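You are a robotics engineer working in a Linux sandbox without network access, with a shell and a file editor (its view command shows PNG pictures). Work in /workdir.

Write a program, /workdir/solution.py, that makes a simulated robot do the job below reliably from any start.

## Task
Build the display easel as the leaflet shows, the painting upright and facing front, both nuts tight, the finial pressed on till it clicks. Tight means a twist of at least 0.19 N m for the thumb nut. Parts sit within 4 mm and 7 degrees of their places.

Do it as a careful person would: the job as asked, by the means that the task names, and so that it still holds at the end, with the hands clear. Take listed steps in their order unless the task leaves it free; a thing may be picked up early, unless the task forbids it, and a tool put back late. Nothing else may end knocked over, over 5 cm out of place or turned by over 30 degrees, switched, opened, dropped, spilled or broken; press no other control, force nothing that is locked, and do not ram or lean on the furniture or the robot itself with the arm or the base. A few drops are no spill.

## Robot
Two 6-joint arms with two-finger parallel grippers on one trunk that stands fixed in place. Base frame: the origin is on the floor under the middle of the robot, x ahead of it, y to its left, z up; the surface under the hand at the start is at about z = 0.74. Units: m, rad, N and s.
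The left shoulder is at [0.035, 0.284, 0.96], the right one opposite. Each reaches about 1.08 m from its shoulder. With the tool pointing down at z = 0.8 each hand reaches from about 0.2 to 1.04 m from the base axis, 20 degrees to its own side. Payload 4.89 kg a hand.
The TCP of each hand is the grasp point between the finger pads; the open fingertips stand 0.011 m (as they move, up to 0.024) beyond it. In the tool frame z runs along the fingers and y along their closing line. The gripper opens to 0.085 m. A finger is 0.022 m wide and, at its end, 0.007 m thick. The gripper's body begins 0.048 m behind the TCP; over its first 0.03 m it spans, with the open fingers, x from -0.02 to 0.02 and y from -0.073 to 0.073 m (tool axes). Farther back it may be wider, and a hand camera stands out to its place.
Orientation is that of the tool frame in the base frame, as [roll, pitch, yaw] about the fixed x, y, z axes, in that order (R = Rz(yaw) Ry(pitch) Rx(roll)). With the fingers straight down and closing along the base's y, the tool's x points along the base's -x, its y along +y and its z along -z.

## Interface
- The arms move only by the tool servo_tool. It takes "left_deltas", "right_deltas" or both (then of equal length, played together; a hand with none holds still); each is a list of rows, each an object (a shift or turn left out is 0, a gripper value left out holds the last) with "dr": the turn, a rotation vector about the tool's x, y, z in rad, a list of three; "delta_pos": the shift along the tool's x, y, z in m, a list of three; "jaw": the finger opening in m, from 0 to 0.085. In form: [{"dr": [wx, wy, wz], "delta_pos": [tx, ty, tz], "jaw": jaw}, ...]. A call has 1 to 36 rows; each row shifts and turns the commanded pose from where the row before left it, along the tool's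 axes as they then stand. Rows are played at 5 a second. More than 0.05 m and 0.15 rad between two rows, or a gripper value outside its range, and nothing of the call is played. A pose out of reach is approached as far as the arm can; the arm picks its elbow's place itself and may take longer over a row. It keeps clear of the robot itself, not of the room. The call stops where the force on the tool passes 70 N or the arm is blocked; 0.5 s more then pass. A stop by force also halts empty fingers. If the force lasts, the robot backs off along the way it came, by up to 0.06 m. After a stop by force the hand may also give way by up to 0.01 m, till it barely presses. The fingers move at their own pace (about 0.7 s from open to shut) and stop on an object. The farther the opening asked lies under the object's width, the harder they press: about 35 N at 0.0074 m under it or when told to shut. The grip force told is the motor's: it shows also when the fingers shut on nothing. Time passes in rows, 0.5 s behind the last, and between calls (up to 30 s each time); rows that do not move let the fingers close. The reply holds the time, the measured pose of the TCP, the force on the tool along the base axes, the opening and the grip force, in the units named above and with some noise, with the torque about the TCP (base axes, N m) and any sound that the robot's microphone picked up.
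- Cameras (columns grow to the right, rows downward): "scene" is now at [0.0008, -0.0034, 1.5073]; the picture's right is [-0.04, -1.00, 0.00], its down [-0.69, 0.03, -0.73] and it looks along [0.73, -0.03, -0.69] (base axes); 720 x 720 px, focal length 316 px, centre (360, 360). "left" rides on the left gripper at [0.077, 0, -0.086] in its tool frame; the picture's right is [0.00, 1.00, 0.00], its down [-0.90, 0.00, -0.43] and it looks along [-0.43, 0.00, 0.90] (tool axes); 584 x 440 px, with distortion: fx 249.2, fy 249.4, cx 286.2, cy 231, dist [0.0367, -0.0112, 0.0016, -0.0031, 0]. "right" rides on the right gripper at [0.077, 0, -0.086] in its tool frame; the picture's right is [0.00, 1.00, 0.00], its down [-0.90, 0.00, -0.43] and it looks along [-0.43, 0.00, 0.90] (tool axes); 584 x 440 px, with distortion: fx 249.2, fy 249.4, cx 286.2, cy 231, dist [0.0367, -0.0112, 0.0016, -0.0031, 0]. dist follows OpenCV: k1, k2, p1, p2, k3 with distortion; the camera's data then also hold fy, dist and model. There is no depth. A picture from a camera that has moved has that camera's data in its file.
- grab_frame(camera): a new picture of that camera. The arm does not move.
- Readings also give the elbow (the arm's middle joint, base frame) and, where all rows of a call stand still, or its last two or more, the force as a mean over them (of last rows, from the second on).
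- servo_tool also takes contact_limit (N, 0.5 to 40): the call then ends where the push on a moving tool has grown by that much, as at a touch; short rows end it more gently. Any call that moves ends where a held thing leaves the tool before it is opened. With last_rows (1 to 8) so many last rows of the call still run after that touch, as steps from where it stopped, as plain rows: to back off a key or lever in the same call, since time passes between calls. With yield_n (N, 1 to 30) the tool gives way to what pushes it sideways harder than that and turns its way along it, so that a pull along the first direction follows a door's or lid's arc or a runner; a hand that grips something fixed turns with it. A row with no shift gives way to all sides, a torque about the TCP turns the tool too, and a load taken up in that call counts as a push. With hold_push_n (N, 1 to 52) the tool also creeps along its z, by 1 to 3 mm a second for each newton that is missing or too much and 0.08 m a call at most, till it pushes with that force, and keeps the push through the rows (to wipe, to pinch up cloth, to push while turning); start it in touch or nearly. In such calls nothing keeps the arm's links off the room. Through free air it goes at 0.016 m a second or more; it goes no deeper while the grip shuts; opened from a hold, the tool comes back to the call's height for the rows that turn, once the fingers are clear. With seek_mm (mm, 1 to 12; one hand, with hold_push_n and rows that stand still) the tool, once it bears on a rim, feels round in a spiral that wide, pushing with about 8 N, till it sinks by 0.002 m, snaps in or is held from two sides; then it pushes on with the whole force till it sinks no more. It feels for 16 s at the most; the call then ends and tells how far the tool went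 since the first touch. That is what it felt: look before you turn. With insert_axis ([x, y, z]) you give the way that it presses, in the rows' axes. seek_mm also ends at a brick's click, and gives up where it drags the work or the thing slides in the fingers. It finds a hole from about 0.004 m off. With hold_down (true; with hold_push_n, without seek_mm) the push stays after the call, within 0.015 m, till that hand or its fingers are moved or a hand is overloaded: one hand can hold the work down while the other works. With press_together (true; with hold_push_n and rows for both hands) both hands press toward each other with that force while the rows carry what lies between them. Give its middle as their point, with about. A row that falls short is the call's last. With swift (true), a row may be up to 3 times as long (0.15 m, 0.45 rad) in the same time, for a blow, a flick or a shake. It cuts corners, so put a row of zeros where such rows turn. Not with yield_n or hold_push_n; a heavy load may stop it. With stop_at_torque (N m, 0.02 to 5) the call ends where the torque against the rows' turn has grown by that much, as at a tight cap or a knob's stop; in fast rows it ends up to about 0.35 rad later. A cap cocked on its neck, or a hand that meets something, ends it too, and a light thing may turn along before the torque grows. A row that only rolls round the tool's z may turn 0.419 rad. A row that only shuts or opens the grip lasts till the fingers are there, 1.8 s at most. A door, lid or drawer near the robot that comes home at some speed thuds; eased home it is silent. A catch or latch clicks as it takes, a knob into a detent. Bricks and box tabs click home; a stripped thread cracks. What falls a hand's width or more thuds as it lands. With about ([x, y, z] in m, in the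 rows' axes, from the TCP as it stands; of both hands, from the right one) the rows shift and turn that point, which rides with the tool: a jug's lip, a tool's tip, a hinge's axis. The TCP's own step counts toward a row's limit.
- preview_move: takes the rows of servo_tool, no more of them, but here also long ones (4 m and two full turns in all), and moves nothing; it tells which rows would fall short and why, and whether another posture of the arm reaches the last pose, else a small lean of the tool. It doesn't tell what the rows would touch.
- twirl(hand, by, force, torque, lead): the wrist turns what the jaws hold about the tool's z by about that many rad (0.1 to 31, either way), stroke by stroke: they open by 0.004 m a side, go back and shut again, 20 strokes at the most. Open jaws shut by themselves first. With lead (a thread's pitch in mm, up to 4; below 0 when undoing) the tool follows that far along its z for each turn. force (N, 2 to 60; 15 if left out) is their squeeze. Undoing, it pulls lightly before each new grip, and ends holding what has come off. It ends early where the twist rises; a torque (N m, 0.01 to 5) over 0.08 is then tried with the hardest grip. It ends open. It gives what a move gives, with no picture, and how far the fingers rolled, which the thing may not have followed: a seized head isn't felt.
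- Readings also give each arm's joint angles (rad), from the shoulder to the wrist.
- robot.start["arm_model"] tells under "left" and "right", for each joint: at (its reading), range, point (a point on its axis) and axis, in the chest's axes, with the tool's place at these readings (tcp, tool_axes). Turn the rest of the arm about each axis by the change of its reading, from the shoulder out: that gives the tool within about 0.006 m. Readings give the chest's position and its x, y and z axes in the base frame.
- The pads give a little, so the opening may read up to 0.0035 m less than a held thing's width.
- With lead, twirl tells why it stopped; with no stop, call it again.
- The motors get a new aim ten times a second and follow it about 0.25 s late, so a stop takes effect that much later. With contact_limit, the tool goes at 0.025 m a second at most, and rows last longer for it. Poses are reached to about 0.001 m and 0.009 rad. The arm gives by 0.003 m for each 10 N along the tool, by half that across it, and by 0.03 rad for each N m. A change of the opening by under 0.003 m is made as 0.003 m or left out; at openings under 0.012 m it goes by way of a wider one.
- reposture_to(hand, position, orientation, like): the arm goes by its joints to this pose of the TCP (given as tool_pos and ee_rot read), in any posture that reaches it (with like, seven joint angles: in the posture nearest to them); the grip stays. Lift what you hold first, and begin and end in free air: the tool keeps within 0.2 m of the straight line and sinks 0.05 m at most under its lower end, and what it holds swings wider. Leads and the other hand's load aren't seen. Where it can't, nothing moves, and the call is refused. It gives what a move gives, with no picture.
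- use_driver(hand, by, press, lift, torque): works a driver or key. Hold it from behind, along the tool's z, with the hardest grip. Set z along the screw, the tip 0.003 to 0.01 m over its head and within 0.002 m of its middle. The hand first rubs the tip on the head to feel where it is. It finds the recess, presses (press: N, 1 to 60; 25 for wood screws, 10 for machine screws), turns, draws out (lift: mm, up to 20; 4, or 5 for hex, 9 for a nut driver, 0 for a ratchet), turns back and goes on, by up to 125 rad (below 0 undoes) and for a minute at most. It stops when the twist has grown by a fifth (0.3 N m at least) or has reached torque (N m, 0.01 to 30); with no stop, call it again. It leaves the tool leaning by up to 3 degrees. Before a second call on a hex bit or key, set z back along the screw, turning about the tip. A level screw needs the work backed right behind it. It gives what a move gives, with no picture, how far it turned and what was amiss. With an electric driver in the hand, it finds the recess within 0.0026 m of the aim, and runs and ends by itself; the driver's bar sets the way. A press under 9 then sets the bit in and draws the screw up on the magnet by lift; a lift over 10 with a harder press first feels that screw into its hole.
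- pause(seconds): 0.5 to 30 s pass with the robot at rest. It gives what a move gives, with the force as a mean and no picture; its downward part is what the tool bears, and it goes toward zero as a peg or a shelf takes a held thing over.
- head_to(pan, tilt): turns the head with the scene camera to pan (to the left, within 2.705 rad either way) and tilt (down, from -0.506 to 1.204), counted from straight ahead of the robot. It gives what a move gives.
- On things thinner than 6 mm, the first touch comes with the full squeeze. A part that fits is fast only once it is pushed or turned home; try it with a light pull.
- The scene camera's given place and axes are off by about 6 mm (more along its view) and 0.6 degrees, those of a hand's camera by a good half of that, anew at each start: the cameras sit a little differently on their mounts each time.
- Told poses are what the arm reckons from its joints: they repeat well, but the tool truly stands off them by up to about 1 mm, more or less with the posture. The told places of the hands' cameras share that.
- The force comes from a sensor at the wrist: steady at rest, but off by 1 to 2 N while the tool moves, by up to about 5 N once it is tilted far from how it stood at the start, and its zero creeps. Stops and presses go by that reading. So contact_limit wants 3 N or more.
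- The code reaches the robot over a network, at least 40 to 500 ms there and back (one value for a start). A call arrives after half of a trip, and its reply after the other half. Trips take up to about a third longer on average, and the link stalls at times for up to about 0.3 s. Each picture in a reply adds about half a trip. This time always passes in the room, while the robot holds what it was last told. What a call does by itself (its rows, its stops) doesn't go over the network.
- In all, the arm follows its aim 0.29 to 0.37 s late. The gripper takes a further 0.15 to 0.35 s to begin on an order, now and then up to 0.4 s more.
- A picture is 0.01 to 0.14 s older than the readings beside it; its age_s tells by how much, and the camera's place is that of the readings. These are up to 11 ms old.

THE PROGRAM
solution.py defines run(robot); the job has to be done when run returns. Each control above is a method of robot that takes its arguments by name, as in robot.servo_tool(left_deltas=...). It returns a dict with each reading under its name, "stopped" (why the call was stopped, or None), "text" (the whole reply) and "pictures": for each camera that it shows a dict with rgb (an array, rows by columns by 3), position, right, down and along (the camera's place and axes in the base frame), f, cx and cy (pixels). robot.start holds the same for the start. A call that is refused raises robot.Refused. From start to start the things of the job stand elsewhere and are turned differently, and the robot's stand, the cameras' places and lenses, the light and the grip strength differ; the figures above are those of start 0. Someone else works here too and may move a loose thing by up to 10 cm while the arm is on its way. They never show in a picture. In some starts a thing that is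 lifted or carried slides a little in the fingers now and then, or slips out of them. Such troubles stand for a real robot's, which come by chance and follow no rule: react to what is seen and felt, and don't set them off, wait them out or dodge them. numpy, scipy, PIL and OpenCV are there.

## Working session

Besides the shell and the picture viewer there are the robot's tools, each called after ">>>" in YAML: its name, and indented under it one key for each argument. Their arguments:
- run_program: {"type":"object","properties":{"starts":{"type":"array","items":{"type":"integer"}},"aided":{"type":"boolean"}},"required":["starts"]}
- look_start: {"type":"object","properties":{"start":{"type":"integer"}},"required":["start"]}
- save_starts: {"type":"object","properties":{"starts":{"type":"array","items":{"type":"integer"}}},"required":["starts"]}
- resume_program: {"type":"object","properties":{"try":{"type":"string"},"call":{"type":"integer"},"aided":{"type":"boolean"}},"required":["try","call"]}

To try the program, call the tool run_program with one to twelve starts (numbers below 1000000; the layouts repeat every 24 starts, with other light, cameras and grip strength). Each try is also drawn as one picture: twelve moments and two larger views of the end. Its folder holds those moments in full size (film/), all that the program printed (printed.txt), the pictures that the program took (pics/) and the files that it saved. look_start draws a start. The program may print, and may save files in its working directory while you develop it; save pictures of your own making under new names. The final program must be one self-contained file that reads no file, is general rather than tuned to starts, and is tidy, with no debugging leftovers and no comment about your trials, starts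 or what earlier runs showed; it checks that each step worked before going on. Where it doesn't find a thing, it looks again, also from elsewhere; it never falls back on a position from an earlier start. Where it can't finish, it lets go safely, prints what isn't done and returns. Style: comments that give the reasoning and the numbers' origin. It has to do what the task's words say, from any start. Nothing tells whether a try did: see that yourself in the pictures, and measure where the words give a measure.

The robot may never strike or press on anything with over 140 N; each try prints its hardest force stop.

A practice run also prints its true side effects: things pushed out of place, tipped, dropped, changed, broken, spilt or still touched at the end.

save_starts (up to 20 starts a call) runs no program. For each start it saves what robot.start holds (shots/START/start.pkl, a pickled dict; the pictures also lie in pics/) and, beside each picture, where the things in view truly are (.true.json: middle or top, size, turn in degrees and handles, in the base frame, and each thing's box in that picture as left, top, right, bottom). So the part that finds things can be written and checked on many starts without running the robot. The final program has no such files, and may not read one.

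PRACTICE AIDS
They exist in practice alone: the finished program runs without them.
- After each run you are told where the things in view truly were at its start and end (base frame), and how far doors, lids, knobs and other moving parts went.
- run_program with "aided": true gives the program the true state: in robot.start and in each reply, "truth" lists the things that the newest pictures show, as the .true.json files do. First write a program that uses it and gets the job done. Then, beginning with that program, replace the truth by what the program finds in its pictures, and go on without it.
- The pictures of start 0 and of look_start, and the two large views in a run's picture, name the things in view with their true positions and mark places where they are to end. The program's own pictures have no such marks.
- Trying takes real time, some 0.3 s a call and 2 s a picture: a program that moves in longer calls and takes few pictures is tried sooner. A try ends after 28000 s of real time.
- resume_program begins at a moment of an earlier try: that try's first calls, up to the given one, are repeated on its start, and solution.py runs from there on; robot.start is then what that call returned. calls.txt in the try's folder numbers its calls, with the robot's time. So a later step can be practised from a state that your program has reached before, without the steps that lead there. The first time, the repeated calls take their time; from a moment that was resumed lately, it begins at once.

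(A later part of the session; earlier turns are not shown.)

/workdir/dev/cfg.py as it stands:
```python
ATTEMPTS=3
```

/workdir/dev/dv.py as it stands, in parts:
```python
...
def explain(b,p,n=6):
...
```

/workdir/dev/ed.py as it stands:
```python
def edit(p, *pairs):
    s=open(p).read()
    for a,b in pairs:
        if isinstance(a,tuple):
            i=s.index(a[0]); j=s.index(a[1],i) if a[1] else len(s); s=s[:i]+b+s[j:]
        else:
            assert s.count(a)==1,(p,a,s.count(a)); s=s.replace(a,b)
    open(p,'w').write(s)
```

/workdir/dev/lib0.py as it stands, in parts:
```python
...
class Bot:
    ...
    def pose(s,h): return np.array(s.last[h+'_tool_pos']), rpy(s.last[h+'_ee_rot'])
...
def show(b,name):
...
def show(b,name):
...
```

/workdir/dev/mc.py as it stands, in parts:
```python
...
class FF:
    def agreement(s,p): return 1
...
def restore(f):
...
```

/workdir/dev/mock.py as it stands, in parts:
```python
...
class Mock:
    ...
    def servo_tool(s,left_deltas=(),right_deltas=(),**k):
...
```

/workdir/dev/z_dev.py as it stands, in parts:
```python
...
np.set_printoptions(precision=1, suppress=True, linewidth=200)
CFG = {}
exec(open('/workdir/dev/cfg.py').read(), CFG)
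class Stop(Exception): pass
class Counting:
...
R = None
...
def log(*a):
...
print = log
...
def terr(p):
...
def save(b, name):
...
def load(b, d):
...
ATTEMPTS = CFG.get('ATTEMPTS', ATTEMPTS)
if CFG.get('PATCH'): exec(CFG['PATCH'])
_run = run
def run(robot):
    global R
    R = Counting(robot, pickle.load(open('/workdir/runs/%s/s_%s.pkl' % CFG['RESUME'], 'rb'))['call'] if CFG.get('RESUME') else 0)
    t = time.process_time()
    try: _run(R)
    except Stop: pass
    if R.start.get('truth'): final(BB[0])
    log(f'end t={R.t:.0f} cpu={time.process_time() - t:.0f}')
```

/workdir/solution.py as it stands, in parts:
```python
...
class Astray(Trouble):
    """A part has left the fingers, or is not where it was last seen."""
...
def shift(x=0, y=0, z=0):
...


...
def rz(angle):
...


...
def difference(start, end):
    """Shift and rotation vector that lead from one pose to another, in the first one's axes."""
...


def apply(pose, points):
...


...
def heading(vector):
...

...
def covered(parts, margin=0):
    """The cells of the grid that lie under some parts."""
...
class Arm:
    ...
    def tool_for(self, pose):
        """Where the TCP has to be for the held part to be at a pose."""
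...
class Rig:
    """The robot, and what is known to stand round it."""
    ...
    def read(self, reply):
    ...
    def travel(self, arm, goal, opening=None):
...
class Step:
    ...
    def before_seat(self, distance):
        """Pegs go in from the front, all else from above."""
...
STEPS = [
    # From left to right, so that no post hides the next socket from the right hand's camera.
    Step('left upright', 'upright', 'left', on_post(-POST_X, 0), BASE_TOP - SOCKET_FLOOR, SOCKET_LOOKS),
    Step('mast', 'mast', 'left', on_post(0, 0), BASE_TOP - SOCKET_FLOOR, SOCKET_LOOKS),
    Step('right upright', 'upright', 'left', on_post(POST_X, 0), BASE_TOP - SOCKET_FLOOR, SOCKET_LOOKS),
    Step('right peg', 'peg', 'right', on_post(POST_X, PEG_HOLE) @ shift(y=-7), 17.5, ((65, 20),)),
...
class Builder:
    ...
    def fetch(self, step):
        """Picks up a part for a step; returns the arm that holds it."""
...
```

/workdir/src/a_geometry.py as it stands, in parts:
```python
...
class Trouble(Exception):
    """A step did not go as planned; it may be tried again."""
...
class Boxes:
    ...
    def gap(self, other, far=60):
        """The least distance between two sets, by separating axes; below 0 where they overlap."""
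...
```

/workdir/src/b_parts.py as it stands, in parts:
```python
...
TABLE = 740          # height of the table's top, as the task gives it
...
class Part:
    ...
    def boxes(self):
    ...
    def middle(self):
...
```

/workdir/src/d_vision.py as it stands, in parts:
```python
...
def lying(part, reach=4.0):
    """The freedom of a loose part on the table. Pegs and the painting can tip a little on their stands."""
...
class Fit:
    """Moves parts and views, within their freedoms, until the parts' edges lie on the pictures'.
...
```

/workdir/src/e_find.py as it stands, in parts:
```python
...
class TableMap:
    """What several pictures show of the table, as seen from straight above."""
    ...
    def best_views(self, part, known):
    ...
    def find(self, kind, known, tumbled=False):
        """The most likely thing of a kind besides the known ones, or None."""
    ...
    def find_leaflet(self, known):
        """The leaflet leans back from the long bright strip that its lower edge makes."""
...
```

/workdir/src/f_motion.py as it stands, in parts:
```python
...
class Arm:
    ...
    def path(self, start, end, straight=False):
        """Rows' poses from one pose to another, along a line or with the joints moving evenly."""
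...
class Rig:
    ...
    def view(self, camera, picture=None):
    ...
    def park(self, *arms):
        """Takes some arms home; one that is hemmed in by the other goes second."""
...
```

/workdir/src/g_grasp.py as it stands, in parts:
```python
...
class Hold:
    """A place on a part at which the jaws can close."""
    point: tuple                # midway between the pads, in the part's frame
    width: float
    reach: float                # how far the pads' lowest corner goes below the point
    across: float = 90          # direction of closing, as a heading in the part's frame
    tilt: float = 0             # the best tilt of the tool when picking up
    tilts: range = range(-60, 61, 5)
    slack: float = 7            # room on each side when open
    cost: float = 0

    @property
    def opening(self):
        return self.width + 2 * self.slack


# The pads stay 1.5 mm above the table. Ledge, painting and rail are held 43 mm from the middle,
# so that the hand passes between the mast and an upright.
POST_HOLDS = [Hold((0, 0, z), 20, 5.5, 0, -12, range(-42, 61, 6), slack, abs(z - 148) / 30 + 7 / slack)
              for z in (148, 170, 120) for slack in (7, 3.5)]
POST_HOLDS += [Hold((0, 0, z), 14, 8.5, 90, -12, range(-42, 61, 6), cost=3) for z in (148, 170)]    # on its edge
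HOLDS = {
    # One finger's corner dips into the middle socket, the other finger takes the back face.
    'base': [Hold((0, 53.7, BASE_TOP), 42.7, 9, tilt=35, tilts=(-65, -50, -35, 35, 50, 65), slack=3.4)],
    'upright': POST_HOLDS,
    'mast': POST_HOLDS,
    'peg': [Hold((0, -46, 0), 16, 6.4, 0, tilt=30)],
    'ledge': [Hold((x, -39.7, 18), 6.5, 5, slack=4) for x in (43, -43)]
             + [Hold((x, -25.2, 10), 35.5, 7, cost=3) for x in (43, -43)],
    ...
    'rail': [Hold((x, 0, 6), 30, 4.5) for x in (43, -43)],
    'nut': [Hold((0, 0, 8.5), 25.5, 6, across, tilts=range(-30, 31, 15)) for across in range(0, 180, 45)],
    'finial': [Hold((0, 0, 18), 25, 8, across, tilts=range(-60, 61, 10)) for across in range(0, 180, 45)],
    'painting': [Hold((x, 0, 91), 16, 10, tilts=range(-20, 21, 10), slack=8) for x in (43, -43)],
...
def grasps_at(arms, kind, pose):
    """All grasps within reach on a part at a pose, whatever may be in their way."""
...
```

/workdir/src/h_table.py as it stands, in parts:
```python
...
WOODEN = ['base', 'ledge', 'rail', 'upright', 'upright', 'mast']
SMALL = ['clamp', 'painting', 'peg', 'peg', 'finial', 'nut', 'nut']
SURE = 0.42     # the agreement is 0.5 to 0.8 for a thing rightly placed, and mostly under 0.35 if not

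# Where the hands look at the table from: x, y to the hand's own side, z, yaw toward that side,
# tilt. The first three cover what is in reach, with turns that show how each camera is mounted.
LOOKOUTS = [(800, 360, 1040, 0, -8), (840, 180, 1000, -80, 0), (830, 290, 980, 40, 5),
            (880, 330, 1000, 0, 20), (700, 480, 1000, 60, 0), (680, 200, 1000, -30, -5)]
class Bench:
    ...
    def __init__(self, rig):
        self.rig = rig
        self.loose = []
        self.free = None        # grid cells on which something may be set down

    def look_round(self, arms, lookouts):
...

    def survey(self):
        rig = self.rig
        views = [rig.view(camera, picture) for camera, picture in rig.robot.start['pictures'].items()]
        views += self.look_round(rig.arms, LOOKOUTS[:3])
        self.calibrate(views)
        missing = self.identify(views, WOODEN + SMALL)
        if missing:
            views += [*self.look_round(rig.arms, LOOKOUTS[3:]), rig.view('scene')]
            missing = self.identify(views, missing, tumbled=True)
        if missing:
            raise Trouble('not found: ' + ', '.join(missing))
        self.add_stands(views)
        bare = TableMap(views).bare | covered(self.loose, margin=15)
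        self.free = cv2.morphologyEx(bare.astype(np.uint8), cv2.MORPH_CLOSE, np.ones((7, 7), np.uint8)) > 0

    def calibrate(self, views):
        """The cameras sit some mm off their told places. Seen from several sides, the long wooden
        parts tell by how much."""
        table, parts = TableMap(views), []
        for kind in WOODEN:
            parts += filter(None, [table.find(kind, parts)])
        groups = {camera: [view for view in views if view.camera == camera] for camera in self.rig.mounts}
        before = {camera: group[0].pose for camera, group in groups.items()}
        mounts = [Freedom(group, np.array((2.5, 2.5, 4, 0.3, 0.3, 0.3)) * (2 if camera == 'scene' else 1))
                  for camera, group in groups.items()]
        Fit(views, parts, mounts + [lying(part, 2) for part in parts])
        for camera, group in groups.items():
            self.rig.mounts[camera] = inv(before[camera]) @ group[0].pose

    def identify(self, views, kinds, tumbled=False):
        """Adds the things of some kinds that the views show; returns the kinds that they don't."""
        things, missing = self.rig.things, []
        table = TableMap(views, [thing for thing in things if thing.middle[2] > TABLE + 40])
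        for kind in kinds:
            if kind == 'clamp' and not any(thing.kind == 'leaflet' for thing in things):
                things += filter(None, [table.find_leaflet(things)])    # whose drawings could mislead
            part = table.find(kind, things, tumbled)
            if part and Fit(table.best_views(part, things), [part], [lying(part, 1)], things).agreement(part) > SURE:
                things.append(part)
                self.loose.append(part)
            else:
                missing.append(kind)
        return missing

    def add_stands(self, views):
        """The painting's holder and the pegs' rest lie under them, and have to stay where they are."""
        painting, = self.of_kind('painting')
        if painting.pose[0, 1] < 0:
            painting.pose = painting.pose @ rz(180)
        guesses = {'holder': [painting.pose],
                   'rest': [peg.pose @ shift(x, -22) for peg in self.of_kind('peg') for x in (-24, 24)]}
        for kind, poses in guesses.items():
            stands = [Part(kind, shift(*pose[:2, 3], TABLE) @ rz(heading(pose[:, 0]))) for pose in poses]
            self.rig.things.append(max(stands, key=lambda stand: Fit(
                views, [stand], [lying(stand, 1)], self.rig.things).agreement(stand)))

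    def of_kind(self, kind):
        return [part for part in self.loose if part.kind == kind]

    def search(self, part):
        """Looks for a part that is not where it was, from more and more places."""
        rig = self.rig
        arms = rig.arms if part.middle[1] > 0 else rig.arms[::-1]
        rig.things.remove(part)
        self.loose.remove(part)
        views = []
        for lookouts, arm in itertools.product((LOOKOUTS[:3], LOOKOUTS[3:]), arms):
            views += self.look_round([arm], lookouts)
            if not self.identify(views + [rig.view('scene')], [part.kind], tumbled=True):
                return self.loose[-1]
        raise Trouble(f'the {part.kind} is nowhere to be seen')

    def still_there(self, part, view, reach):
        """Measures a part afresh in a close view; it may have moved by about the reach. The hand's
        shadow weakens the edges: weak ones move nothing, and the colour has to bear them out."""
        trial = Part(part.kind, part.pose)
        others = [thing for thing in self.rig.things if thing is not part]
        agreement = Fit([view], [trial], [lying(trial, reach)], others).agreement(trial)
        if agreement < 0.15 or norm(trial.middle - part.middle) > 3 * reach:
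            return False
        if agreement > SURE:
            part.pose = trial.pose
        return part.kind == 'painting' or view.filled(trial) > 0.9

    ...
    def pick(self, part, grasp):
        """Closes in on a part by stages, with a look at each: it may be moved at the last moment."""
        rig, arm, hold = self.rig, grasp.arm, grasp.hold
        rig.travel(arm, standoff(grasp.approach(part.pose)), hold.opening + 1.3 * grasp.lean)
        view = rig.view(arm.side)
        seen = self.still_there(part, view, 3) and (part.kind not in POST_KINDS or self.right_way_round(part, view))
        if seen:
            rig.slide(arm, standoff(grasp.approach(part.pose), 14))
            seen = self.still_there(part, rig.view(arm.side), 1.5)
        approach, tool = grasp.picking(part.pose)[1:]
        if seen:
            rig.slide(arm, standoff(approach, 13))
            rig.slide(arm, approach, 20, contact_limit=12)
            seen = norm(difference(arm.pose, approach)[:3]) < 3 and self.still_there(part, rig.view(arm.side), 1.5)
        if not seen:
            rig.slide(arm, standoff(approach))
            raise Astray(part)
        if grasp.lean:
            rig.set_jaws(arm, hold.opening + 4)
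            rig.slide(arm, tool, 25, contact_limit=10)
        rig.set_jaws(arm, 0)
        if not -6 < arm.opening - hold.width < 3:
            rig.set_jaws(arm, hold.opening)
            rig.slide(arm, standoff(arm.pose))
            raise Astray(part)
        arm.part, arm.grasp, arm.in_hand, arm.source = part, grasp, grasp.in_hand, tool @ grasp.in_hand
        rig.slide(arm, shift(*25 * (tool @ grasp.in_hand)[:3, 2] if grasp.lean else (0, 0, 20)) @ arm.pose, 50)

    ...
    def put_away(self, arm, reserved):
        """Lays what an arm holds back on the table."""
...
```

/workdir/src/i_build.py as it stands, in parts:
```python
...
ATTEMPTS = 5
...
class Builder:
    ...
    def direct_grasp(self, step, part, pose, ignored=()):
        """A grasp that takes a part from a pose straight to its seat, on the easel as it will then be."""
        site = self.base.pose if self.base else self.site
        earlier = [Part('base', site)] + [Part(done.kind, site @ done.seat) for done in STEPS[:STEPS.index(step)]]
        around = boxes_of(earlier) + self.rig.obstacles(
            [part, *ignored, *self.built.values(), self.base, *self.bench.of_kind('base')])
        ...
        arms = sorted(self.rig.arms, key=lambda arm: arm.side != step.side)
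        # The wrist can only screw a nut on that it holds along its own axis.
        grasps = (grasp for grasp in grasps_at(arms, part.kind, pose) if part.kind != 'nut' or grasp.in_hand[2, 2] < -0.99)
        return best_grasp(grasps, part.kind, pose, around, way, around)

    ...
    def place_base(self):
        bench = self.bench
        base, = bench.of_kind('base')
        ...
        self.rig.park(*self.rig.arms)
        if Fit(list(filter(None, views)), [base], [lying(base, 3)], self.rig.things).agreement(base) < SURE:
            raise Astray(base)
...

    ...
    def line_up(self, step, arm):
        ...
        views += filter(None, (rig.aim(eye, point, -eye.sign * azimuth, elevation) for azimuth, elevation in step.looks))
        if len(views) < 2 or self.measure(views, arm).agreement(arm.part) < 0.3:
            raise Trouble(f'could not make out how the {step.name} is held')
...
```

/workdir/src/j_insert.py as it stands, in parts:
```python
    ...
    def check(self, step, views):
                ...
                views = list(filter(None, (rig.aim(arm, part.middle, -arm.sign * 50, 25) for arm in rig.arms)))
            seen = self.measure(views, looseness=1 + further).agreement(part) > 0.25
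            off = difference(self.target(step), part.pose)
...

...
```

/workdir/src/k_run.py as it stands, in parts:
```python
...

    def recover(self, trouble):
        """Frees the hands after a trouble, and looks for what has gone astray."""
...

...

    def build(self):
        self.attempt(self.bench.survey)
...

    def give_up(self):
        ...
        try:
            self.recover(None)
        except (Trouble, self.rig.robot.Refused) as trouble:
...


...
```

```bash
cd /workdir/dev; export OMP_NUM_THREADS=1 OPENBLAS_NUM_THREADS=1; cat > t.py <<'E'
from mc import *
for f in sorted(os.listdir('fails')):
    b,p,name=restore(f[:-4]); print('=====',f); explain(b,p,2)
    print('   near',[(t.kind,round(t.boxes.gap(p.boxes))) for t in b.rig.things if t is not p and t.boxes.gap(p.boxes)<45])
E
python t.py
```

```text
===== 0_leftpeg_2.pkl
peg [ 979.23 -304.    746.56] heading -90.0 reach 13 room 0
   right 0 [ 0.34 -0.   -0.94] ['m53 fing 22 painting, body 41 painting, link 60 base', 'm51 fing -1 rest, body 3 painting, link 60 base']
   right 0 [ 0.26 -0.   -0.97] ['m47 fing 21 painting, body 37 painting, link 60 base', 'm45 fing -1 rest, body 3 painting, link 60 base']
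   near [('painting', 17), ('holder', 39), ('rest', 12)]
===== 12_leftpeg_1.pkl
peg [ 916.8  -395.21  746.56] heading -98.0 reach 16 room 0
   right 0 [-0.26  0.04 -0.97] ['m7 fing 48 rest, body 46 painting, link 60 base', 'm18 fing -2 rest, body 41 painting, link 60 base']
   right 0 [-0.17  0.02 -0.98] ['m24 fing 48 rest, body 54 painting, link 60 base', 'm30 fing -3 rest, body 50 painting, link 60 base']
   near [('rest', 8)]
===== 12_rightupright_2.pkl
upright [960.23 135.26 747.  ] heading -94.0 reach 96 room 0
   left 0 [ 0.31 -0.02 -0.95] ['m19 fing 57 table, body 60 base, link 14 upright', 'm14 fing 2 table, body 60 base, link 8 upright']
   left 1 [ 0.31 -0.02 -0.95] ['m19 fing 56 table, body 60 base, link 14 upright', 'm14 fing 2 table, body 60 base, link 8 upright']
   near []
===== 14_mast_0.pkl
mast [867.38 318.08 747.  ] heading -89.0 reach 156 room 0
   left 5 [ 0.74  0.01 -0.67] ['m63 fing 32 upright, body 53 table, link 60 base', 'm56 fing 0 upright, body 9 table, link 39 table']
   left 5 [ 0.74  0.01 -0.67] ['m63 fing 32 upright, body 53 table, link 60 base', 'm56 fing 0 upright, body 9 table, link 39 table']
   near [('upright', 10)]
===== 19_base_0.pkl
base [942.25 -59.64 756.  ] heading -83.0 reach 0 room 0
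   near [('upright', 14)]
===== 2_leftpeg_0.pkl
peg [1062.13 -414.64  746.56] heading -109.0 reach 20 room 0
   right 0 [ 0.25 -0.08 -0.97] ['m14 fing -6 painting, body 18 painting, link 60 base', 'm10 fing -9 painting, body -34 painting, link 60 base']
   right 0 [ 0.25 -0.08 -0.97] ['m7 fing -6 painting, body 18 painting, link 60 base', 'm7 fing -9 painting, body -34 painting, link 60 base']
   near [('painting', 16), ('holder', 33), ('rest', 31)]
===== 3_base_0.pkl
base [ 929.92 -107.21  756.  ] heading -120.0 reach 6 room 0
   right 0 [ 0.28  0.5  -0.82] ['m39 fing 5 painting, body 25 painting, link 60 clamp', 'm35 fing -8 painting, body 11 painting, link 60 clamp']
   right 0 [ 0.28  0.5  -0.82] ['m39 fing 5 painting, body 25 painting, link 60 clamp', 'm35 fing -8 painting, body 11 painting, link 60 clamp']
   near [('painting', 29), ('rail', 15), ('holder', 25), ('rest', 43)]
===== 6_leftpeg_1.pkl
peg [ 998.62 -378.58  746.56] heading -127.0 reach 24 room 0
   right 0 [ 0.07 -0.05 -1.  ] ['m17 fing 0 painting, body 25 painting, link 60 base', 'm19 fing -2 painting, body -0 painting, link 60 base']
   right 0 [ 0.07 -0.05 -1.  ] ['m17 fing 0 painting, body 25 painting, link 60 base', 'm19 fing -2 painting, body -0 painting, link 60 base']
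   near [('painting', 37), ('rest', 15)]
===== 7_leftpeg_1.pkl
peg [938.22 -80.75 746.56] heading -90.0 reach 44 room 0
   right 0 [-0.  0. -1.] ['m3 fing 53 rest, body 53 painting, link 53 upright', 'm8 fing 3 table, body 2 painting, link 7 upright']
   right 0 [ 0. -0. -1.] ['m3 fing 53 rest, body 41 painting, link 53 upright', 'm8 fing 3 table, body 41 painting, link 7 upright']
   near [('painting', 35), ('holder', 14)]
```

```bash
cd /workdir; python -c "
import json
T=json.load(open('runs/024_start7/truth_end.json'))
for t in T[:30]: print({k:v for k,v in t.items() if k not in('box','boxes')})
" | cut -c1-330
```

```text
{'name': 'easel base', 'centre': [0.741, 0.008, 0.756], 'size': [0.24, 0.15, 0.032], 'yaw': -89.0, 'tilt': 0, 'foot_top_z': [0.74, 0.772]}
{'name': 'easel upright', 'centre': [0.764, 0.094, 0.858], 'size': [0.02, 0.014, 0.22], 'yaw': -89.0, 'tilt': 0, 'foot_top_z': [0.748, 0.968]}
{'name': 'easel upright', 'centre': [1.0, 0.048, 0.747], 'size': [0.02, 0.014, 0.22], 'yaw': 64.0, 'tilt': 90, 'foot_top_z': [0.74, 0.754]}
{'name': 'easel mast', 'centre': [0.766, 0.009, 0.867], 'size': [0.02, 0.014, 0.238], 'yaw': -89.0, 'tilt': 0, 'foot_top_z': [0.748, 0.986]}
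{'name': 'ledge peg', 'centre': [0.916, -0.173, 0.751], 'size': [0.016, 0.016, 0.071], 'yaw': -90.0, 'tilt': 90, 'foot_top_z': [0.742, 0.761]}
{'name': 'ledge peg', 'centre': [0.916, -0.221, 0.751], 'size': [0.016, 0.016, 0.071], 'yaw': -90.0, 'tilt': 90, 'foot_top_z': [0.742, 0.761]}
{'name': 'easel ledge', 'centre': [0.746, -0.381, 0.751], 'size': [0.22, 0.059, 0.022], 'yaw': 95.0, 'tilt': 0, 'foot_top_z': [0.74, 0.762]}
{'name': 'lighthouse painting', 'centre': [1.023, -0.122, 0.797], 'size': [0.152, 0.102, 0.017], 'yaw': -83.0, 'tilt': 90, 'foot_top_z': [0.746, 0.848]}
{'name': 'canvas clamp', 'centre': [0.812, -0.162, 0.752], 'size': [0.052, 0.052, 0.024], 'yaw': -12.0, 'tilt': 0, 'foot_top_z': [0.74, 0.764]}
{'name': 'easel top rail', 'centre': [0.839, -0.354, 0.746], 'size': [0.21, 0.03, 0.012], 'yaw': 102.0, 'tilt': 0, 'foot_top_z': [0.74, 0.752]}
{'name': 'thumb nut', 'centre': [0.818, 0.417, 0.747], 'size': [0.026, 0.026, 0.014], 'yaw': 57.0, 'tilt': 0, 'foot_top_z': [0.74, 0.754]}
{'name': 'thumb nut', 'centre': [0.869, 0.473, 0.747], 'size': [0.026, 0.026, 0.014], 'yaw': -145.0, 'tilt': 0, 'foot_top_z': [0.74, 0.754]}
{'name': 'mast finial', 'centre': [1.033, 0.388, 0.754], 'size': [0.025, 0.025, 0.028], 'yaw': -112.0, 'tilt': 0, 'foot_top_z': [0.74, 0.768]}
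```

```bash
cd /workdir; cp -r src src_024; cat > dev/t.py <<'E'
from ed import edit
edit('/workdir/src/g_grasp.py',
("""    cost: float = 0

    @property
    def opening""","""    cost: float = 0
    direct: bool = True         # good enough to put the part in with, and not only to move it about

    @property
    def opening"""),
(("# The pads stay 1.5 mm","HOLDS = {"),"""# The pads stay 1.5 mm above the table. Ledge, painting and rail are held 43 mm from the middle,
# so that the hand passes between the mast and an upright.
POST_HOLDS = [Hold((0, 0, z), 20, 5.5, 0, -12, range(-42, 61, 6), slack, abs(z - 148) / 30 + 7 / slack)
              for z in (148, 170, 120) for slack in (7, 3.5)]
POST_HOLDS += [Hold((0, 0, z), 14, 8.5, 90, -12, range(-42, 61, 6), cost=3) for z in (148, 170)]    # on its edge
POST_HOLDS += [Hold((0, 0, z), width, reach, across, 0, range(-60, 61, 15), 4.5, 4 + abs(z - 100) / 30, False)
               for z in (15, 50, 85, 185) for width, reach, across in ((20, 5.5, 0), (14, 8.5, 90))]
STEEP = [*range(-60, -24, 5), *range(25, 61, 5)]
"""),
("""    'peg': [Hold((0, -46, 0), 16, 6.4, 0, tilt=30)],
""","""    # The pads keep 4 mm from the walls of the pegs' rest, which begin right behind the head.
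    'peg': [Hold((0, y, 0), 16, 6.4, 0, 30, tilts, slack, 7 / slack) for slack in (7, 3.5)
            for y, tilts in ((-50, STEEP), (-54, range(-20, 21, 10)))],
"""),
("""    'nut': [Hold((0, 0, 8.5), 25.5, 6, across, tilts=range(-30, 31, 15)) for across in range(0, 180, 45)],
""","""    # The wrist can only screw on a nut that it holds along its own axis.
    'nut': [Hold((0, 0, 8.5), 25.5, 6, across, 0, tilts, direct=len(tilts) == 1) for across in range(0, 180, 45)
            for tilts in ([0], (-60, -45, -30, -15, 15, 30, 45, 60))],
"""))
edit('/workdir/src/h_table.py',
(("SURE = 0.42","\n# Where the hands"),"""# The agreement is 0.5 to 0.8 for a thing rightly placed, and mostly under 0.35 if not. Shadow can
# halve it, so less is asked of a thing that is expected than of one that is searched for.
SURE, LIKELY, FAINT = 0.42, 0.25, 0.15
"""),
("""        self.loose = []
""","""        self.loose = []
        self.missing = WOODEN + SMALL       # the kinds that have to be looked for
"""),
("""        missing = self.identify(views, WOODEN + SMALL)
        if missing:
            views += [*self.look_round(rig.arms, LOOKOUTS[3:]), rig.view('scene')]
            missing = self.identify(views, missing, tumbled=True)
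        if missing:
            raise Trouble('not found: ' + ', '.join(missing))
""","""        if not self.identify(views):
            views += [*self.look_round(rig.arms, LOOKOUTS[3:]), rig.view('scene')]
            if not self.identify(views, tumbled=True):
                raise Trouble('not found: ' + ', '.join(self.missing))
"""),
(("    def identify(self","    def add_stands"),'''    def identify(self, views, tumbled=False):
        """Adds the missing things that some views show; tells whether that was all of them."""
        things = self.rig.things
        table = TableMap(views, [thing for thing in things if thing.middle[2] > TABLE + 40])
        for kind in list(self.missing):
            if kind == 'clamp' and not any(thing.kind == 'leaflet' for thing in things):
                things += filter(None, [table.find_leaflet(things)])    # whose drawings could mislead
            part = table.find(kind, things, tumbled)
            if part and Fit(table.best_views(part, things), [part], [lying(part, 1)], things).agreement(part) > SURE:
                things.append(part)
                self.loose.append(part)
                self.missing.remove(kind)
        return not self.missing

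'''),
(("    def search(self","    def still_there"),'''    def lose(self, part):
        self.rig.things.remove(part)
        self.loose.remove(part)
        self.missing.append(part.kind)
        self.last_seen = part.middle

    def search(self):
        """Looks for the parts that are missing, from more and more places."""
        rig = self.rig
        arms = rig.arms if self.last_seen[1] > 0 else rig.arms[::-1]
        views = []
        for lookouts, arm in itertools.product((LOOKOUTS[:3], LOOKOUTS[3:]), arms):
            views += self.look_round([arm], lookouts)
            if self.identify(views + [rig.view('scene')], tumbled=True):
                return
        raise Trouble('not found: ' + ', '.join(self.missing))

'''),
("if agreement < 0.15 or","if agreement < FAINT or"),
("        if agreement > SURE:\n            part.pose","        if agreement > 0.3:\n            part.pose"),
("if not -6 < arm.opening - hold.width < 3:","if not -6 < arm.opening - hold.width < 1.5:"),
)
edit('/workdir/src/i_build.py',
("""        # The wrist can only screw a nut on that it holds along its own axis.
        grasps = (grasp for grasp in grasps_at(arms, part.kind, pose) if part.kind != 'nut' or grasp.in_hand[2, 2] < -0.99)
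""","""        grasps = (grasp for grasp in grasps_at(arms, part.kind, pose) if grasp.hold.direct)
"""),
(".agreement(base) < SURE",".agreement(base) < LIKELY"),
(".agreement(arm.part) < 0.3",".agreement(arm.part) < FAINT"))
edit('/workdir/src/j_insert.py',(".agreement(part) > 0.25",".agreement(part) > LIKELY"))
E
cd dev; python t.py; grep -h "look " ../runs/02[34]_*/{log,printed}.txt 2>/dev/null | awk '{print $3,$4,$6,$7,$8,$9,$10,$11}' | sort -k2 | head -150 | column -c 200
```

```text
bash: column: command not found
```

```bash
cd /workdir; python - <<'E'
import glob,re,collections,os,numpy as np
W=collections.defaultdict(list)
for r in sorted(glob.glob('runs/02[34]_*')):
    f=r+'/log.txt' if os.path.exists(r+'/log.txt') else r+'/printed.txt'
    k=None
    for l in open(f):
        m=re.search(r'\] pick (\w+) (\w+) (\d+)',l)
        if m: k=m[1]
        m=re.search(r'look (\w+) ([\d.]+) fill ([\d.]+) \[(.*)\]',l)
        if m and k: W[k].append((float(m[2]),m[1][0],float(m[3]),round(float(np.linalg.norm([float(x) for x in m[4].split()])),1)))
for k in sorted(W): print(k,' '.join(f'{a}{t}' +(f'f{f}' if f<1 else '')+(f'd{d}' if d>1 else '') for a,t,f,d in sorted(W[k])))
E
```

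```text
base 0.04Ff0.71d1.5 0.32T 0.32Td1.8 0.34T 0.35Td1.4 0.37T 0.37T 0.41T 0.42T 0.43T 0.46T 0.47T 0.48T
clamp 0.01Ff0.0 0.24Fd3.5 0.24Td2.7 0.26T 0.31T 0.32T 0.34Td1.9 0.35T 0.4Td1.3 0.41T 0.42T 0.42T 0.44T 0.46T 0.48T 0.5T
finial 0.23T 0.31T 0.31T 0.33T 0.33T 0.34T 0.34T 0.36T 0.37T 0.38T 0.38T 0.38T 0.39T 0.4T 0.41T 0.41T 0.42T 0.43T 0.44T 0.44T 0.45T 0.46T 0.46T 0.47T 0.47T 0.49T 0.49T
ledge 0.04Ff0.51d1.3 0.46T
mast 0.47T 0.49F 0.62Ff0.79d3.6
nut 0.02Ff0.0 0.02Ff0.05 0.3T 0.3T 0.33T 0.35T 0.36T 0.36Td2.4 0.38T 0.38Td2.6 0.4T 0.41Td2.5 0.42Td1.5 0.43T 0.44T 0.45T 0.45Td1.1 0.46T 0.48T
painting 0.49Tf0.22
peg 0.03Ff0.0d2.5 0.24Fd3.0 0.25Td1.4 0.25Td2.3 0.26Td1.7 0.27T 0.29T 0.29T 0.29Td1.8 0.3Td1.3 0.3Td1.3 0.31T 0.31T 0.32T 0.34T 0.34T 0.34T 0.34Td1.1 0.35T 0.35T 0.36T 0.36T 0.36T 0.36Td1.1 0.36Td1.1 0.36Td2.2 0.37T 0.38T 0.38T 0.38Td5.4 0.39T 0.39T 0.39T 0.39T 0.39T 0.39Td1.4 0.39Td1.4 0.4T 0.4Td1.4 0.41T 0.41T 0.41Td1.1 0.41Td1.3 0.41Td2.0 0.42T 0.42T 0.42T 0.42Td1.1 0.42Td1.7 0.44T 0.44T 0.44T 0.44Td1.2 0.44Td1.9 0.45T 0.45T 0.45T 0.46T 0.46T 0.46T 0.46T 0.46Td2.2 0.47T 0.47Td1.5 0.48T 0.48Td1.4 0.48Td1.7 0.49Td1.5 0.49Td1.7
rail 0.39T 0.41T 0.45T 0.48T
upright 0.03Ff0.66d2.6 0.05Ff0.61d1.4 0.31T 0.32T 0.43T 0.47T 0.48T 0.48T 0.49T
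```

```bash
cd /workdir; grep -B4 -A6 -E "look True 0.38 fill 1.00 \[ ?-?5\.|look True 0.3[68] fill 1.00 \[.*2\.[2-6]|look True 0.41 fill 1.00 \[.*2\.[2-6]" runs/02[34]_*/{log,printed}.txt 2>/dev/null | cut -c1-170 | head -90
```

```text
runs/024_start0/log.txt-[459] == done leftnut call 459 t=1000
runs/024_start0/log.txt-[459] pick nut left 3 [831. 351. 747.] z [ 0.  0. -1.]  t=1000
runs/024_start0/log.txt-[468]  held 25.5
runs/024_start0/log.txt-[472] pick nut right 0 [640. 200. 747.] z [ 0.  0. -1.]  t=1045
runs/024_start0/log.txt:[475]  look True 0.38 fill 1.00 [-2.6  0.5  0. ]
runs/024_start0/log.txt:[477]  look True 0.36 fill 1.00 [-2.3  0.8  0. ]
runs/024_start0/log.txt:[480]  look True 0.41 fill 1.00 [-2.4  0.8  0. ]
runs/024_start0/log.txt-[482]  held 24.1
runs/024_start0/log.txt-[490]  meas nut 0.30 e[1,0,1] hand [ 0.7  2.6  0.3  0.  -0.   0. ] base [0.4 0.4 0.2] 0.62
runs/024_start0/log.txt-[490] Trouble: could not make out how the right nut is held
runs/024_start0/log.txt-[496] pick nut right 0 [ 715. -200.  747.] z [ 0.  0. -1.]  t=1117
runs/024_start0/log.txt-[500]  look True 0.33 fill 1.00 [0.2 0.3 0. ]
runs/024_start0/log.txt-[503]  look True 0.40 fill 1.00 [0.2 0.2 0. ]
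```

```bash
cd /workdir; for f in runs/02[34]_*/{log,printed}.txt; do [ -f $f ] && grep -H -B3 -A5 -E "look True 0.3[6-9] fill 1.00 \[.*[245]\.[0-9]" $f | grep -v nut | cut -c1-150; done | head -50
```

```text
runs/023_start6/log.txt-[248]  check right peg [ 0.4 -0.8 -0.7  3.5 -0.2 -0.5] fill [1.0, 1.0]
runs/023_start6/log.txt-[250] == done rightpeg call 250 t=488
runs/023_start6/log.txt-[250] pick peg right 0 [ 923. -377.  750.] z [ 0.4 -0.3 -0.9]  t=488
runs/023_start6/log.txt:[252]  look True 0.38 fill 1.00 [-4.3  3.2 -0.8]
runs/023_start6/log.txt-[254]  look True 0.40 fill 1.00 [-0.4  0.9  1. ]
runs/023_start6/log.txt-[257]  look True 0.34 fill 1.00 [ 0.5 -0.5  0.3]
runs/023_start6/log.txt-[259]  held 15.5
runs/023_start6/log.txt-[264]  meas peg 0.66 e[0,0,1] hand [-0.3 -2.4  2.3  0.6  0.2 -0.1] base [ 0.7 -0.3  0.3] 0.60
runs/023_start6/log.txt-[270]  meas peg 0.65 e[1,0,0] hand [ 0.   0.5 -0.8 -0.1  0.  -0.1] base [-0.1 -0.1 -0. ] 0.65
runs/024_start0/log.txt-[468]  held 25.5
runs/024_start0/log.txt:[475]  look True 0.38 fill 1.00 [-2.6  0.5  0. ]
runs/024_start0/log.txt:[477]  look True 0.36 fill 1.00 [-2.3  0.8  0. ]
runs/024_start0/log.txt-[480]  look True 0.41 fill 1.00 [-2.4  0.8  0. ]
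runs/024_start0/log.txt-[482]  held 24.1
```

```bash
cd /workdir; cat > dev/t.py <<'E'
from ed import edit
edit('/workdir/src/h_table.py',("        if agreement > 0.3:\n","        if agreement > LIKELY:\n"),
("""        self.missing = WOODEN + SMALL       # the kinds that have to be looked for
""","""        self.missing = WOODEN + SMALL       # the kinds that have to be looked for
        self.last_seen = np.zeros(3)        # where the latest of them went astray
"""))
edit('/workdir/src/k_run.py',
(("    def recover(self","    def build("),'''    def free_hands(self):
        for arm in self.rig.arms:
            if arm.part:
                self.bench.put_away(arm, Part('base', self.site).boxes)
        self.rig.park(*self.rig.arms)

    def attempt(self, action, *arguments):
        """After a trouble the hands are freed, and what has gone astray is looked for."""
        for again in range(ATTEMPTS):
            try:
                if again:
                    self.free_hands()
                    self.bench.search()
                return action(*arguments)
            except (Trouble, self.rig.robot.Refused) as trouble:
                print(f'Trouble: {trouble}')
                if isinstance(trouble, Astray):
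                    if trouble.part in self.built.values():
                        self.bench.loose.append(self.built.popitem()[1])
                    self.bench.lose(trouble.part)
        raise Trouble('too many attempts have failed')

'''),
("self.recover(None)","self.free_hands()"))
edit('/workdir/src/h_table.py',
("""        rig = self.rig
        arms = rig.arms if self.last_seen[1] > 0 else rig.arms[::-1]
        views = []
        for lookouts, arm in itertools.product((LOOKOUTS[:3], LOOKOUTS[3:]), arms):
            views += self.look_round([arm], lookouts)
            if self.identify(views + [rig.view('scene')], tumbled=True):
                return
        raise Trouble('not found: ' + ', '.join(self.missing))
""","""        rig = self.rig
        arms = rig.arms if self.last_seen[1] > 0 else rig.arms[::-1]
        views = []
        for lookouts, arm in itertools.product((LOOKOUTS[:3], LOOKOUTS[3:]), arms):
            if self.missing:
                views += self.look_round([arm], lookouts)
                self.identify(views + [rig.view('scene')], tumbled=True)
        if self.missing:
            raise Trouble('not found: ' + ', '.join(self.missing))
"""))
E
cd dev; python t.py; cat ../src/k_run.py
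```

```text
    # -- The whole job ---------------------------------------------------------------------------

    def free_hands(self):
        for arm in self.rig.arms:
            if arm.part:
                self.bench.put_away(arm, Part('base', self.site).boxes)
        self.rig.park(*self.rig.arms)

    def attempt(self, action, *arguments):
        """After a trouble the hands are freed, and what has gone astray is looked for."""
        for again in range(ATTEMPTS):
            try:
                if again:
                    self.free_hands()
                    self.bench.search()
                return action(*arguments)
            except (Trouble, self.rig.robot.Refused) as trouble:
                print(f'Trouble: {trouble}')
                if isinstance(trouble, Astray):
                    if trouble.part in self.built.values():
                        self.bench.loose.append(self.built.popitem()[1])
                    self.bench.lose(trouble.part)
        raise Trouble('too many attempts have failed')

    def build(self):
        self.attempt(self.bench.survey)
        self.attempt(self.place_base)
        self.attempt(self.fetch_outliers)
        for step in STEPS:
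            if step.kind == 'finial':
                self.attempt(self.snug_pegs)
            self.attempt(self.install, step)

    def give_up(self):
        """Lays down what the hands hold, and takes them clear."""
        try:
            self.free_hands()
        except (Trouble, self.rig.robot.Refused) as trouble:
            print(f'Trouble: {trouble}')
        print('Not done: ' + ', '.join(step.name for step in STEPS if step.name not in self.built))


def run(robot):
    builder = Builder(robot)
    try:
        builder.build()
    except (Trouble, robot.Refused):
        builder.give_up()
```

```bash
cd /workdir; cat > dev/t.py <<'E'
from ed import edit
edit('/workdir/src/h_table.py',
("self.missing = WOODEN + SMALL       # the kinds that have to be looked for\n        self.last_seen = np.zeros(3)        # where the latest of them went astray\n        self.free = None        # grid cells on which something may be set down",
 "self.missing = []               # the kinds that have to be looked for\n        self.last_seen = np.zeros(3)    # where the latest of them went astray\n        self.first_views = []\n        self.free = None                # grid cells on which something may be set down"),
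(("    def survey(self)","    def calibrate"),'''    def survey(self):
        rig = self.rig
        self.first_views = [rig.view(camera, picture) for camera, picture in rig.robot.start['pictures'].items()]
        self.first_views += self.look_round(rig.arms, LOOKOUTS[:3])
        self.calibrate(self.first_views)
        self.missing = WOODEN + SMALL
        self.identify(self.first_views)

'''),
('''"""Adds the missing things that some views show; tells whether that was all of them."""''','''"""Adds the missing things that some views show."""'''),
("        return not self.missing\n",""),
(("    def add_stands","    def of_kind"),'''    def map_table(self):
        """Notes where things may be set down, and the stands under the painting and the pegs,
        which have to stay where they are."""
        painting, = self.of_kind('painting')
        if painting.pose[0, 1] < 0:
            painting.pose = painting.pose @ rz(180)
        guesses = {'holder': [painting.pose],
                   'rest': [peg.pose @ shift(x, -22) for peg in self.of_kind('peg') for x in (-24, 24)]}
        for kind, poses in guesses.items():
            stands = [Part(kind, shift(*pose[:2, 3], TABLE) @ rz(heading(pose[:, 0]))) for pose in poses]
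            self.rig.things.append(max(stands, key=lambda stand: Fit(
                self.first_views, [stand], [lying(stand, 1)], self.rig.things).agreement(stand)))
        bare = TableMap(self.first_views).bare | covered(self.loose, margin=15)
        self.free = cv2.morphologyEx(bare.astype(np.uint8), cv2.MORPH_CLOSE, np.ones((7, 7), np.uint8)) > 0

'''))
edit('/workdir/src/k_run.py',
("""                    self.free_hands()
                    self.bench.search()
""","""                    self.free_hands()
                self.bench.search()
"""),
("""        self.attempt(self.bench.survey)
        self.attempt(self.place_base)
        self.attempt(self.fetch_outliers)
""","""        for action in (self.bench.survey, self.bench.map_table, self.place_base, self.fetch_outliers):
            self.attempt(action)
"""))
edit('/workdir/dev/z_dev.py',("CFG = {}\nexec(open('/workdir/dev/cfg.py').read(), CFG)\n","CFG = {}\nexec(CFG_TEXT, CFG)\n"),
("if CFG.get('PATCH'): exec(CFG['PATCH'])\n","""if CFG.get('PATCH'): exec(CFG['PATCH'])
DROP = [None]
_play = Rig.play
def play(self, arm, poses, opening=None, **o):
    if DROP[0] is not None and arm.part and len(poses) > 8 and not o:
        k = min(DROP[0], len(poses) - 5); DROP[0] = None; part = arm.part; poses = poses[:k + 4][:36]
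        steps = [difference(a, b) for a, b in zip([arm.pose, *poses], poses)]
        rows = [{'delta_pos': (st[:3] / 1000).tolist(), 'dr': np.radians(st[3:]).tolist()} for st in steps]
        rows[max(0, k - 1)]['jaw'] = min(85, arm.opening + 9) / 1000
        at = poses[k + 1] @ arm.in_hand
        self.read(self.robot.servo_tool(**{f'{arm.side}_deltas': rows})); arm.part = None
        log('FORCED DROP', part.kind, 'row', k, 'at', apply(at, part.shape.middle).round())
        raise Astray(part)
    return _play(self, arm, poses, opening, **o)
Rig.play = play
if CFG.get('EXTRA'): exec(open('/workdir/dev/' + CFG['EXTRA']).read())
"""))
E
cd dev; python t.py; cat > mk.sh <<'E'
#!/bin/bash
# mk.sh [final | 'CFG python']
cd /workdir
if [ "$1" = final ]; then cat src/[a-y]_*.py > solution.py; else (cat src/[a-y]_*.py; echo; echo 'CFG_TEXT = """'; echo -e "$1"; echo '"""'; cat dev/z_dev.py) > solution.py; fi
python -m py_compile solution.py && wc -l solution.py
E
cat > x_drop.py <<'E'
def truth_now(b):
    R.grab_frame(camera='scene'); return [t for t in R.truth if 'centre' in t]
def build(self):
    for action in (self.bench.survey, self.bench.map_table, self.place_base, self.fetch_outliers): self.attempt(action)
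    rng = np.random.default_rng(int(abs(R.start['left_tool_pos'][0]) * 1e4))
    order = [STEPS[i] for i in (0, 1, 2, 0, 1, 5, 7, 8, 9, 3, 11, 10, 4, 6)]
    before = truth_now(self)
    for n, step in enumerate(order):
        if not self.bench.of_kind(step.kind): continue
        try:
            arm = self.fetch(step); DROP[0] = int(rng.integers(3, 21))
            self.rig.travel(arm, arm.tool_for(self.base.pose @ step.before_seat(step.depth + 22)))
        except Trouble as e:
            DROP[0] = None
            try:
                if isinstance(e, Astray): self.bench.lose(e.part)
                else: log('Trouble', step.name, e)
                self.free_hands()
                now = truth_now(self); json.dump(now, open(f'truth_{n}.json', 'w')); save(self, f'drop{n}'); c0 = R.n
                for t in now:
                    if not any(u['name'] == t['name'] and norm(np.subtract(u['centre'], t['centre'])) < 0.003 for u in before):
                        log('  moved', t['name'], np.array(t['centre']) * 1000, 'yaw', t['yaw'], 'tilt', t['tilt'], np.array(t['foot_top_z']) * 1000 - 740)
                before = now
                self.bench.search(); p = self.bench.loose[-1]; log('  found', p.kind, terr(p), p.pose[2, :3], 'calls', c0, R.n)
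            except Trouble as e:
                log('  FAILED', e); self.bench.missing = []
Builder.build = build
E
./mk.sh "EXTRA='x_drop.py'"; export OMP_NUM_THREADS=1 OPENBLAS_NUM_THREADS=1; (timeout 280 python mock.py 0 1 2 3 4 5 > o1.txt 2>&1 &) ; timeout 280 python mock.py 6 7 8 9 10 11 > o2.txt 2>&1; sleep 5; cat o1.txt o2.txt | cut -c1-420
```

```text
1905 solution.py
0 [720. -20.] bas*:l0,13,35 upr:l0,4,-12 mas:l0,-1,-6 upr:l0,19,-12 peg:r0,0,30 peg:r0,0,30 led:r1,82,0 pai:r1,-263,0,l8 cla:r0,5,10 rai:r1,-89,0 nut:l6,0,0 nut:l6,-4,0 fin:l3,8,20 sim 655 cpu 29
1 [710.  20.] bas*:l0,-30,35 upr:l0,1,6 cla:l2,-9,40 upr:l0,0,-12 mas:l0,-11,-12 upr:l0,5,0 upr:l0,0,-12 peg:r0,-32,30 peg:r0,-32,30 led:r1,-269,0 pai:r0,-111,0,l15 cla:r2,90,40 rai:r1,-84,0 nut:l0,28,0 nut:l6,15,0 fin:l3,20,0 sim 694 cpu 32
2 [690. -10.] rai*:r1,88,0 bas*:r0,-25,35 upr:l0,11,12 upr:l0,0,-12 mas:l0,-1,-12 upr:l0,1,-6 peg:r0,-19,30 peg:r0,-19,30 led:r1,-121,0 pai:r0,-64,0,l8 cla:r0,31,10 rai:r1,90,0 nut:l0,5,0 nut:l6,6,0 fin:l3,-2,0 sim 690 cpu 31
3 [700.   0.] bas*:r0,60,35 upr:l0,-3,0 upr:l0,-7,6 mas:l0,5,0 upr:l0,0,-12 mas:l0,-30,-12 upr:l0,-30,-12 peg:r0,10,30 peg:r0,10,30 led:r1,-266,0 pai:r1,-263,0,l8 cla:r0,-210,10 rai:r1,-81,0 nut:l0,2,0 nut:l6,48,0 fin:l0,-50,0 sim 703 cpu 50
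4 [710.  20.] upr*:l0,-8,-12 bas*:l0,20,35 upr:l0,0,-12 mas:l2,2,-12 upr:l0,2,-6 peg:r0,-38,30 peg:r0,-38,30 led:r1,-91,0 pai:r1,-260,0,l8 cla:r0,-21,10 rai:r1,-91,0 nut:l0,9,0 nut:l6,9,0 fin:l0,-4,10 sim 676 cpu 29
6 [690. -10.] bas*:r0,-21,35 upr:l0,2,-6 mas:l0,4,-12 upr:l0,3,-6 peg:r0,-36,30 peg:r0,-36,30 led:r0,-100,0 pai:r1,-257,0,l8 cla:r0,86,10 rai:r1,-89,0 nut:l0,-8,0 nut:l6,7,0 fin:l2,20,10 sim 661 cpu 28
7 [710.  20.] bas*:l0,-3,35 upr:l0,-9,0 upr:l0,0,-12 mas:l0,7,-12 upr:l0,-4,-12 peg:r0,0,30 peg:r0,0,30 led:r1,-85,0 pai:r1,-263,0,l22 cla:r0,78,10 rai:r1,-78,0 nut:l0,5,0 nut:l2,-18,0 fin:l0,8,20 sim 673 cpu 27
8 [710.  20.] bas*:l0,78,35 upr:l0,0,-6 mas:l0,-8,-12 upr:l0,3,-12 peg:r0,-21,30 peg:r0,-21,30 led:r0,6,0 pai:r1,-250,0,l15 cla:r0,-17,10 rai:r1,-66,0 nut:l0,-2,0 nut:l6,7,0 fin:l0,3,0 sim 653 cpu 26
9 [710.  20.] led*:r1,-86,0 bas*:l0,-88,35 upr:l0,0,-12 mas:l0,7,-12 upr:l0,-1,0 upr:l0,0,-12 peg:r0,3,30 peg:r0,2,30 led:r1,-120,0 pai:r1,88,0,l8 cla:r0,-65,5 rai:r1,51,0 nut:l0,11,0 nut:l6,17,0 fin:l3,63,0 sim 676 cpu 31
10 [710.  20.] cla*:r0,18,10 bas*:l0,-3,35 upr:l0,-31,0 upr:l0,0,-12 mas:l0,3,-12 upr:l0,0,0 upr:l0,0,-12 peg:r0,-4,30 peg:r0,-4,30 led:r0,86,0 pai:r1,84,0,l22 cla:r1,0,30 rai:r1,86,0 nut:l0,8,0 nut:l6,39,0 fin:l3,-0,20 sim 700 cpu 43
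11 [720.  40.] bas*:l0,-6,35 upr:l0,13,12 upr:l0,-4,-12 mas:l0,-3,-12 upr:l0,0,-12 peg:r0,-3,30 peg:r0,-3,30 led:r1,87,0 pai:r1,-242,0,l15 cla:r0,-240,10 rai:r1,-85,0 nut:l0,-8,0 nut:l6,8,0 fin:l0,7,0 sim 682 cpu 31
```

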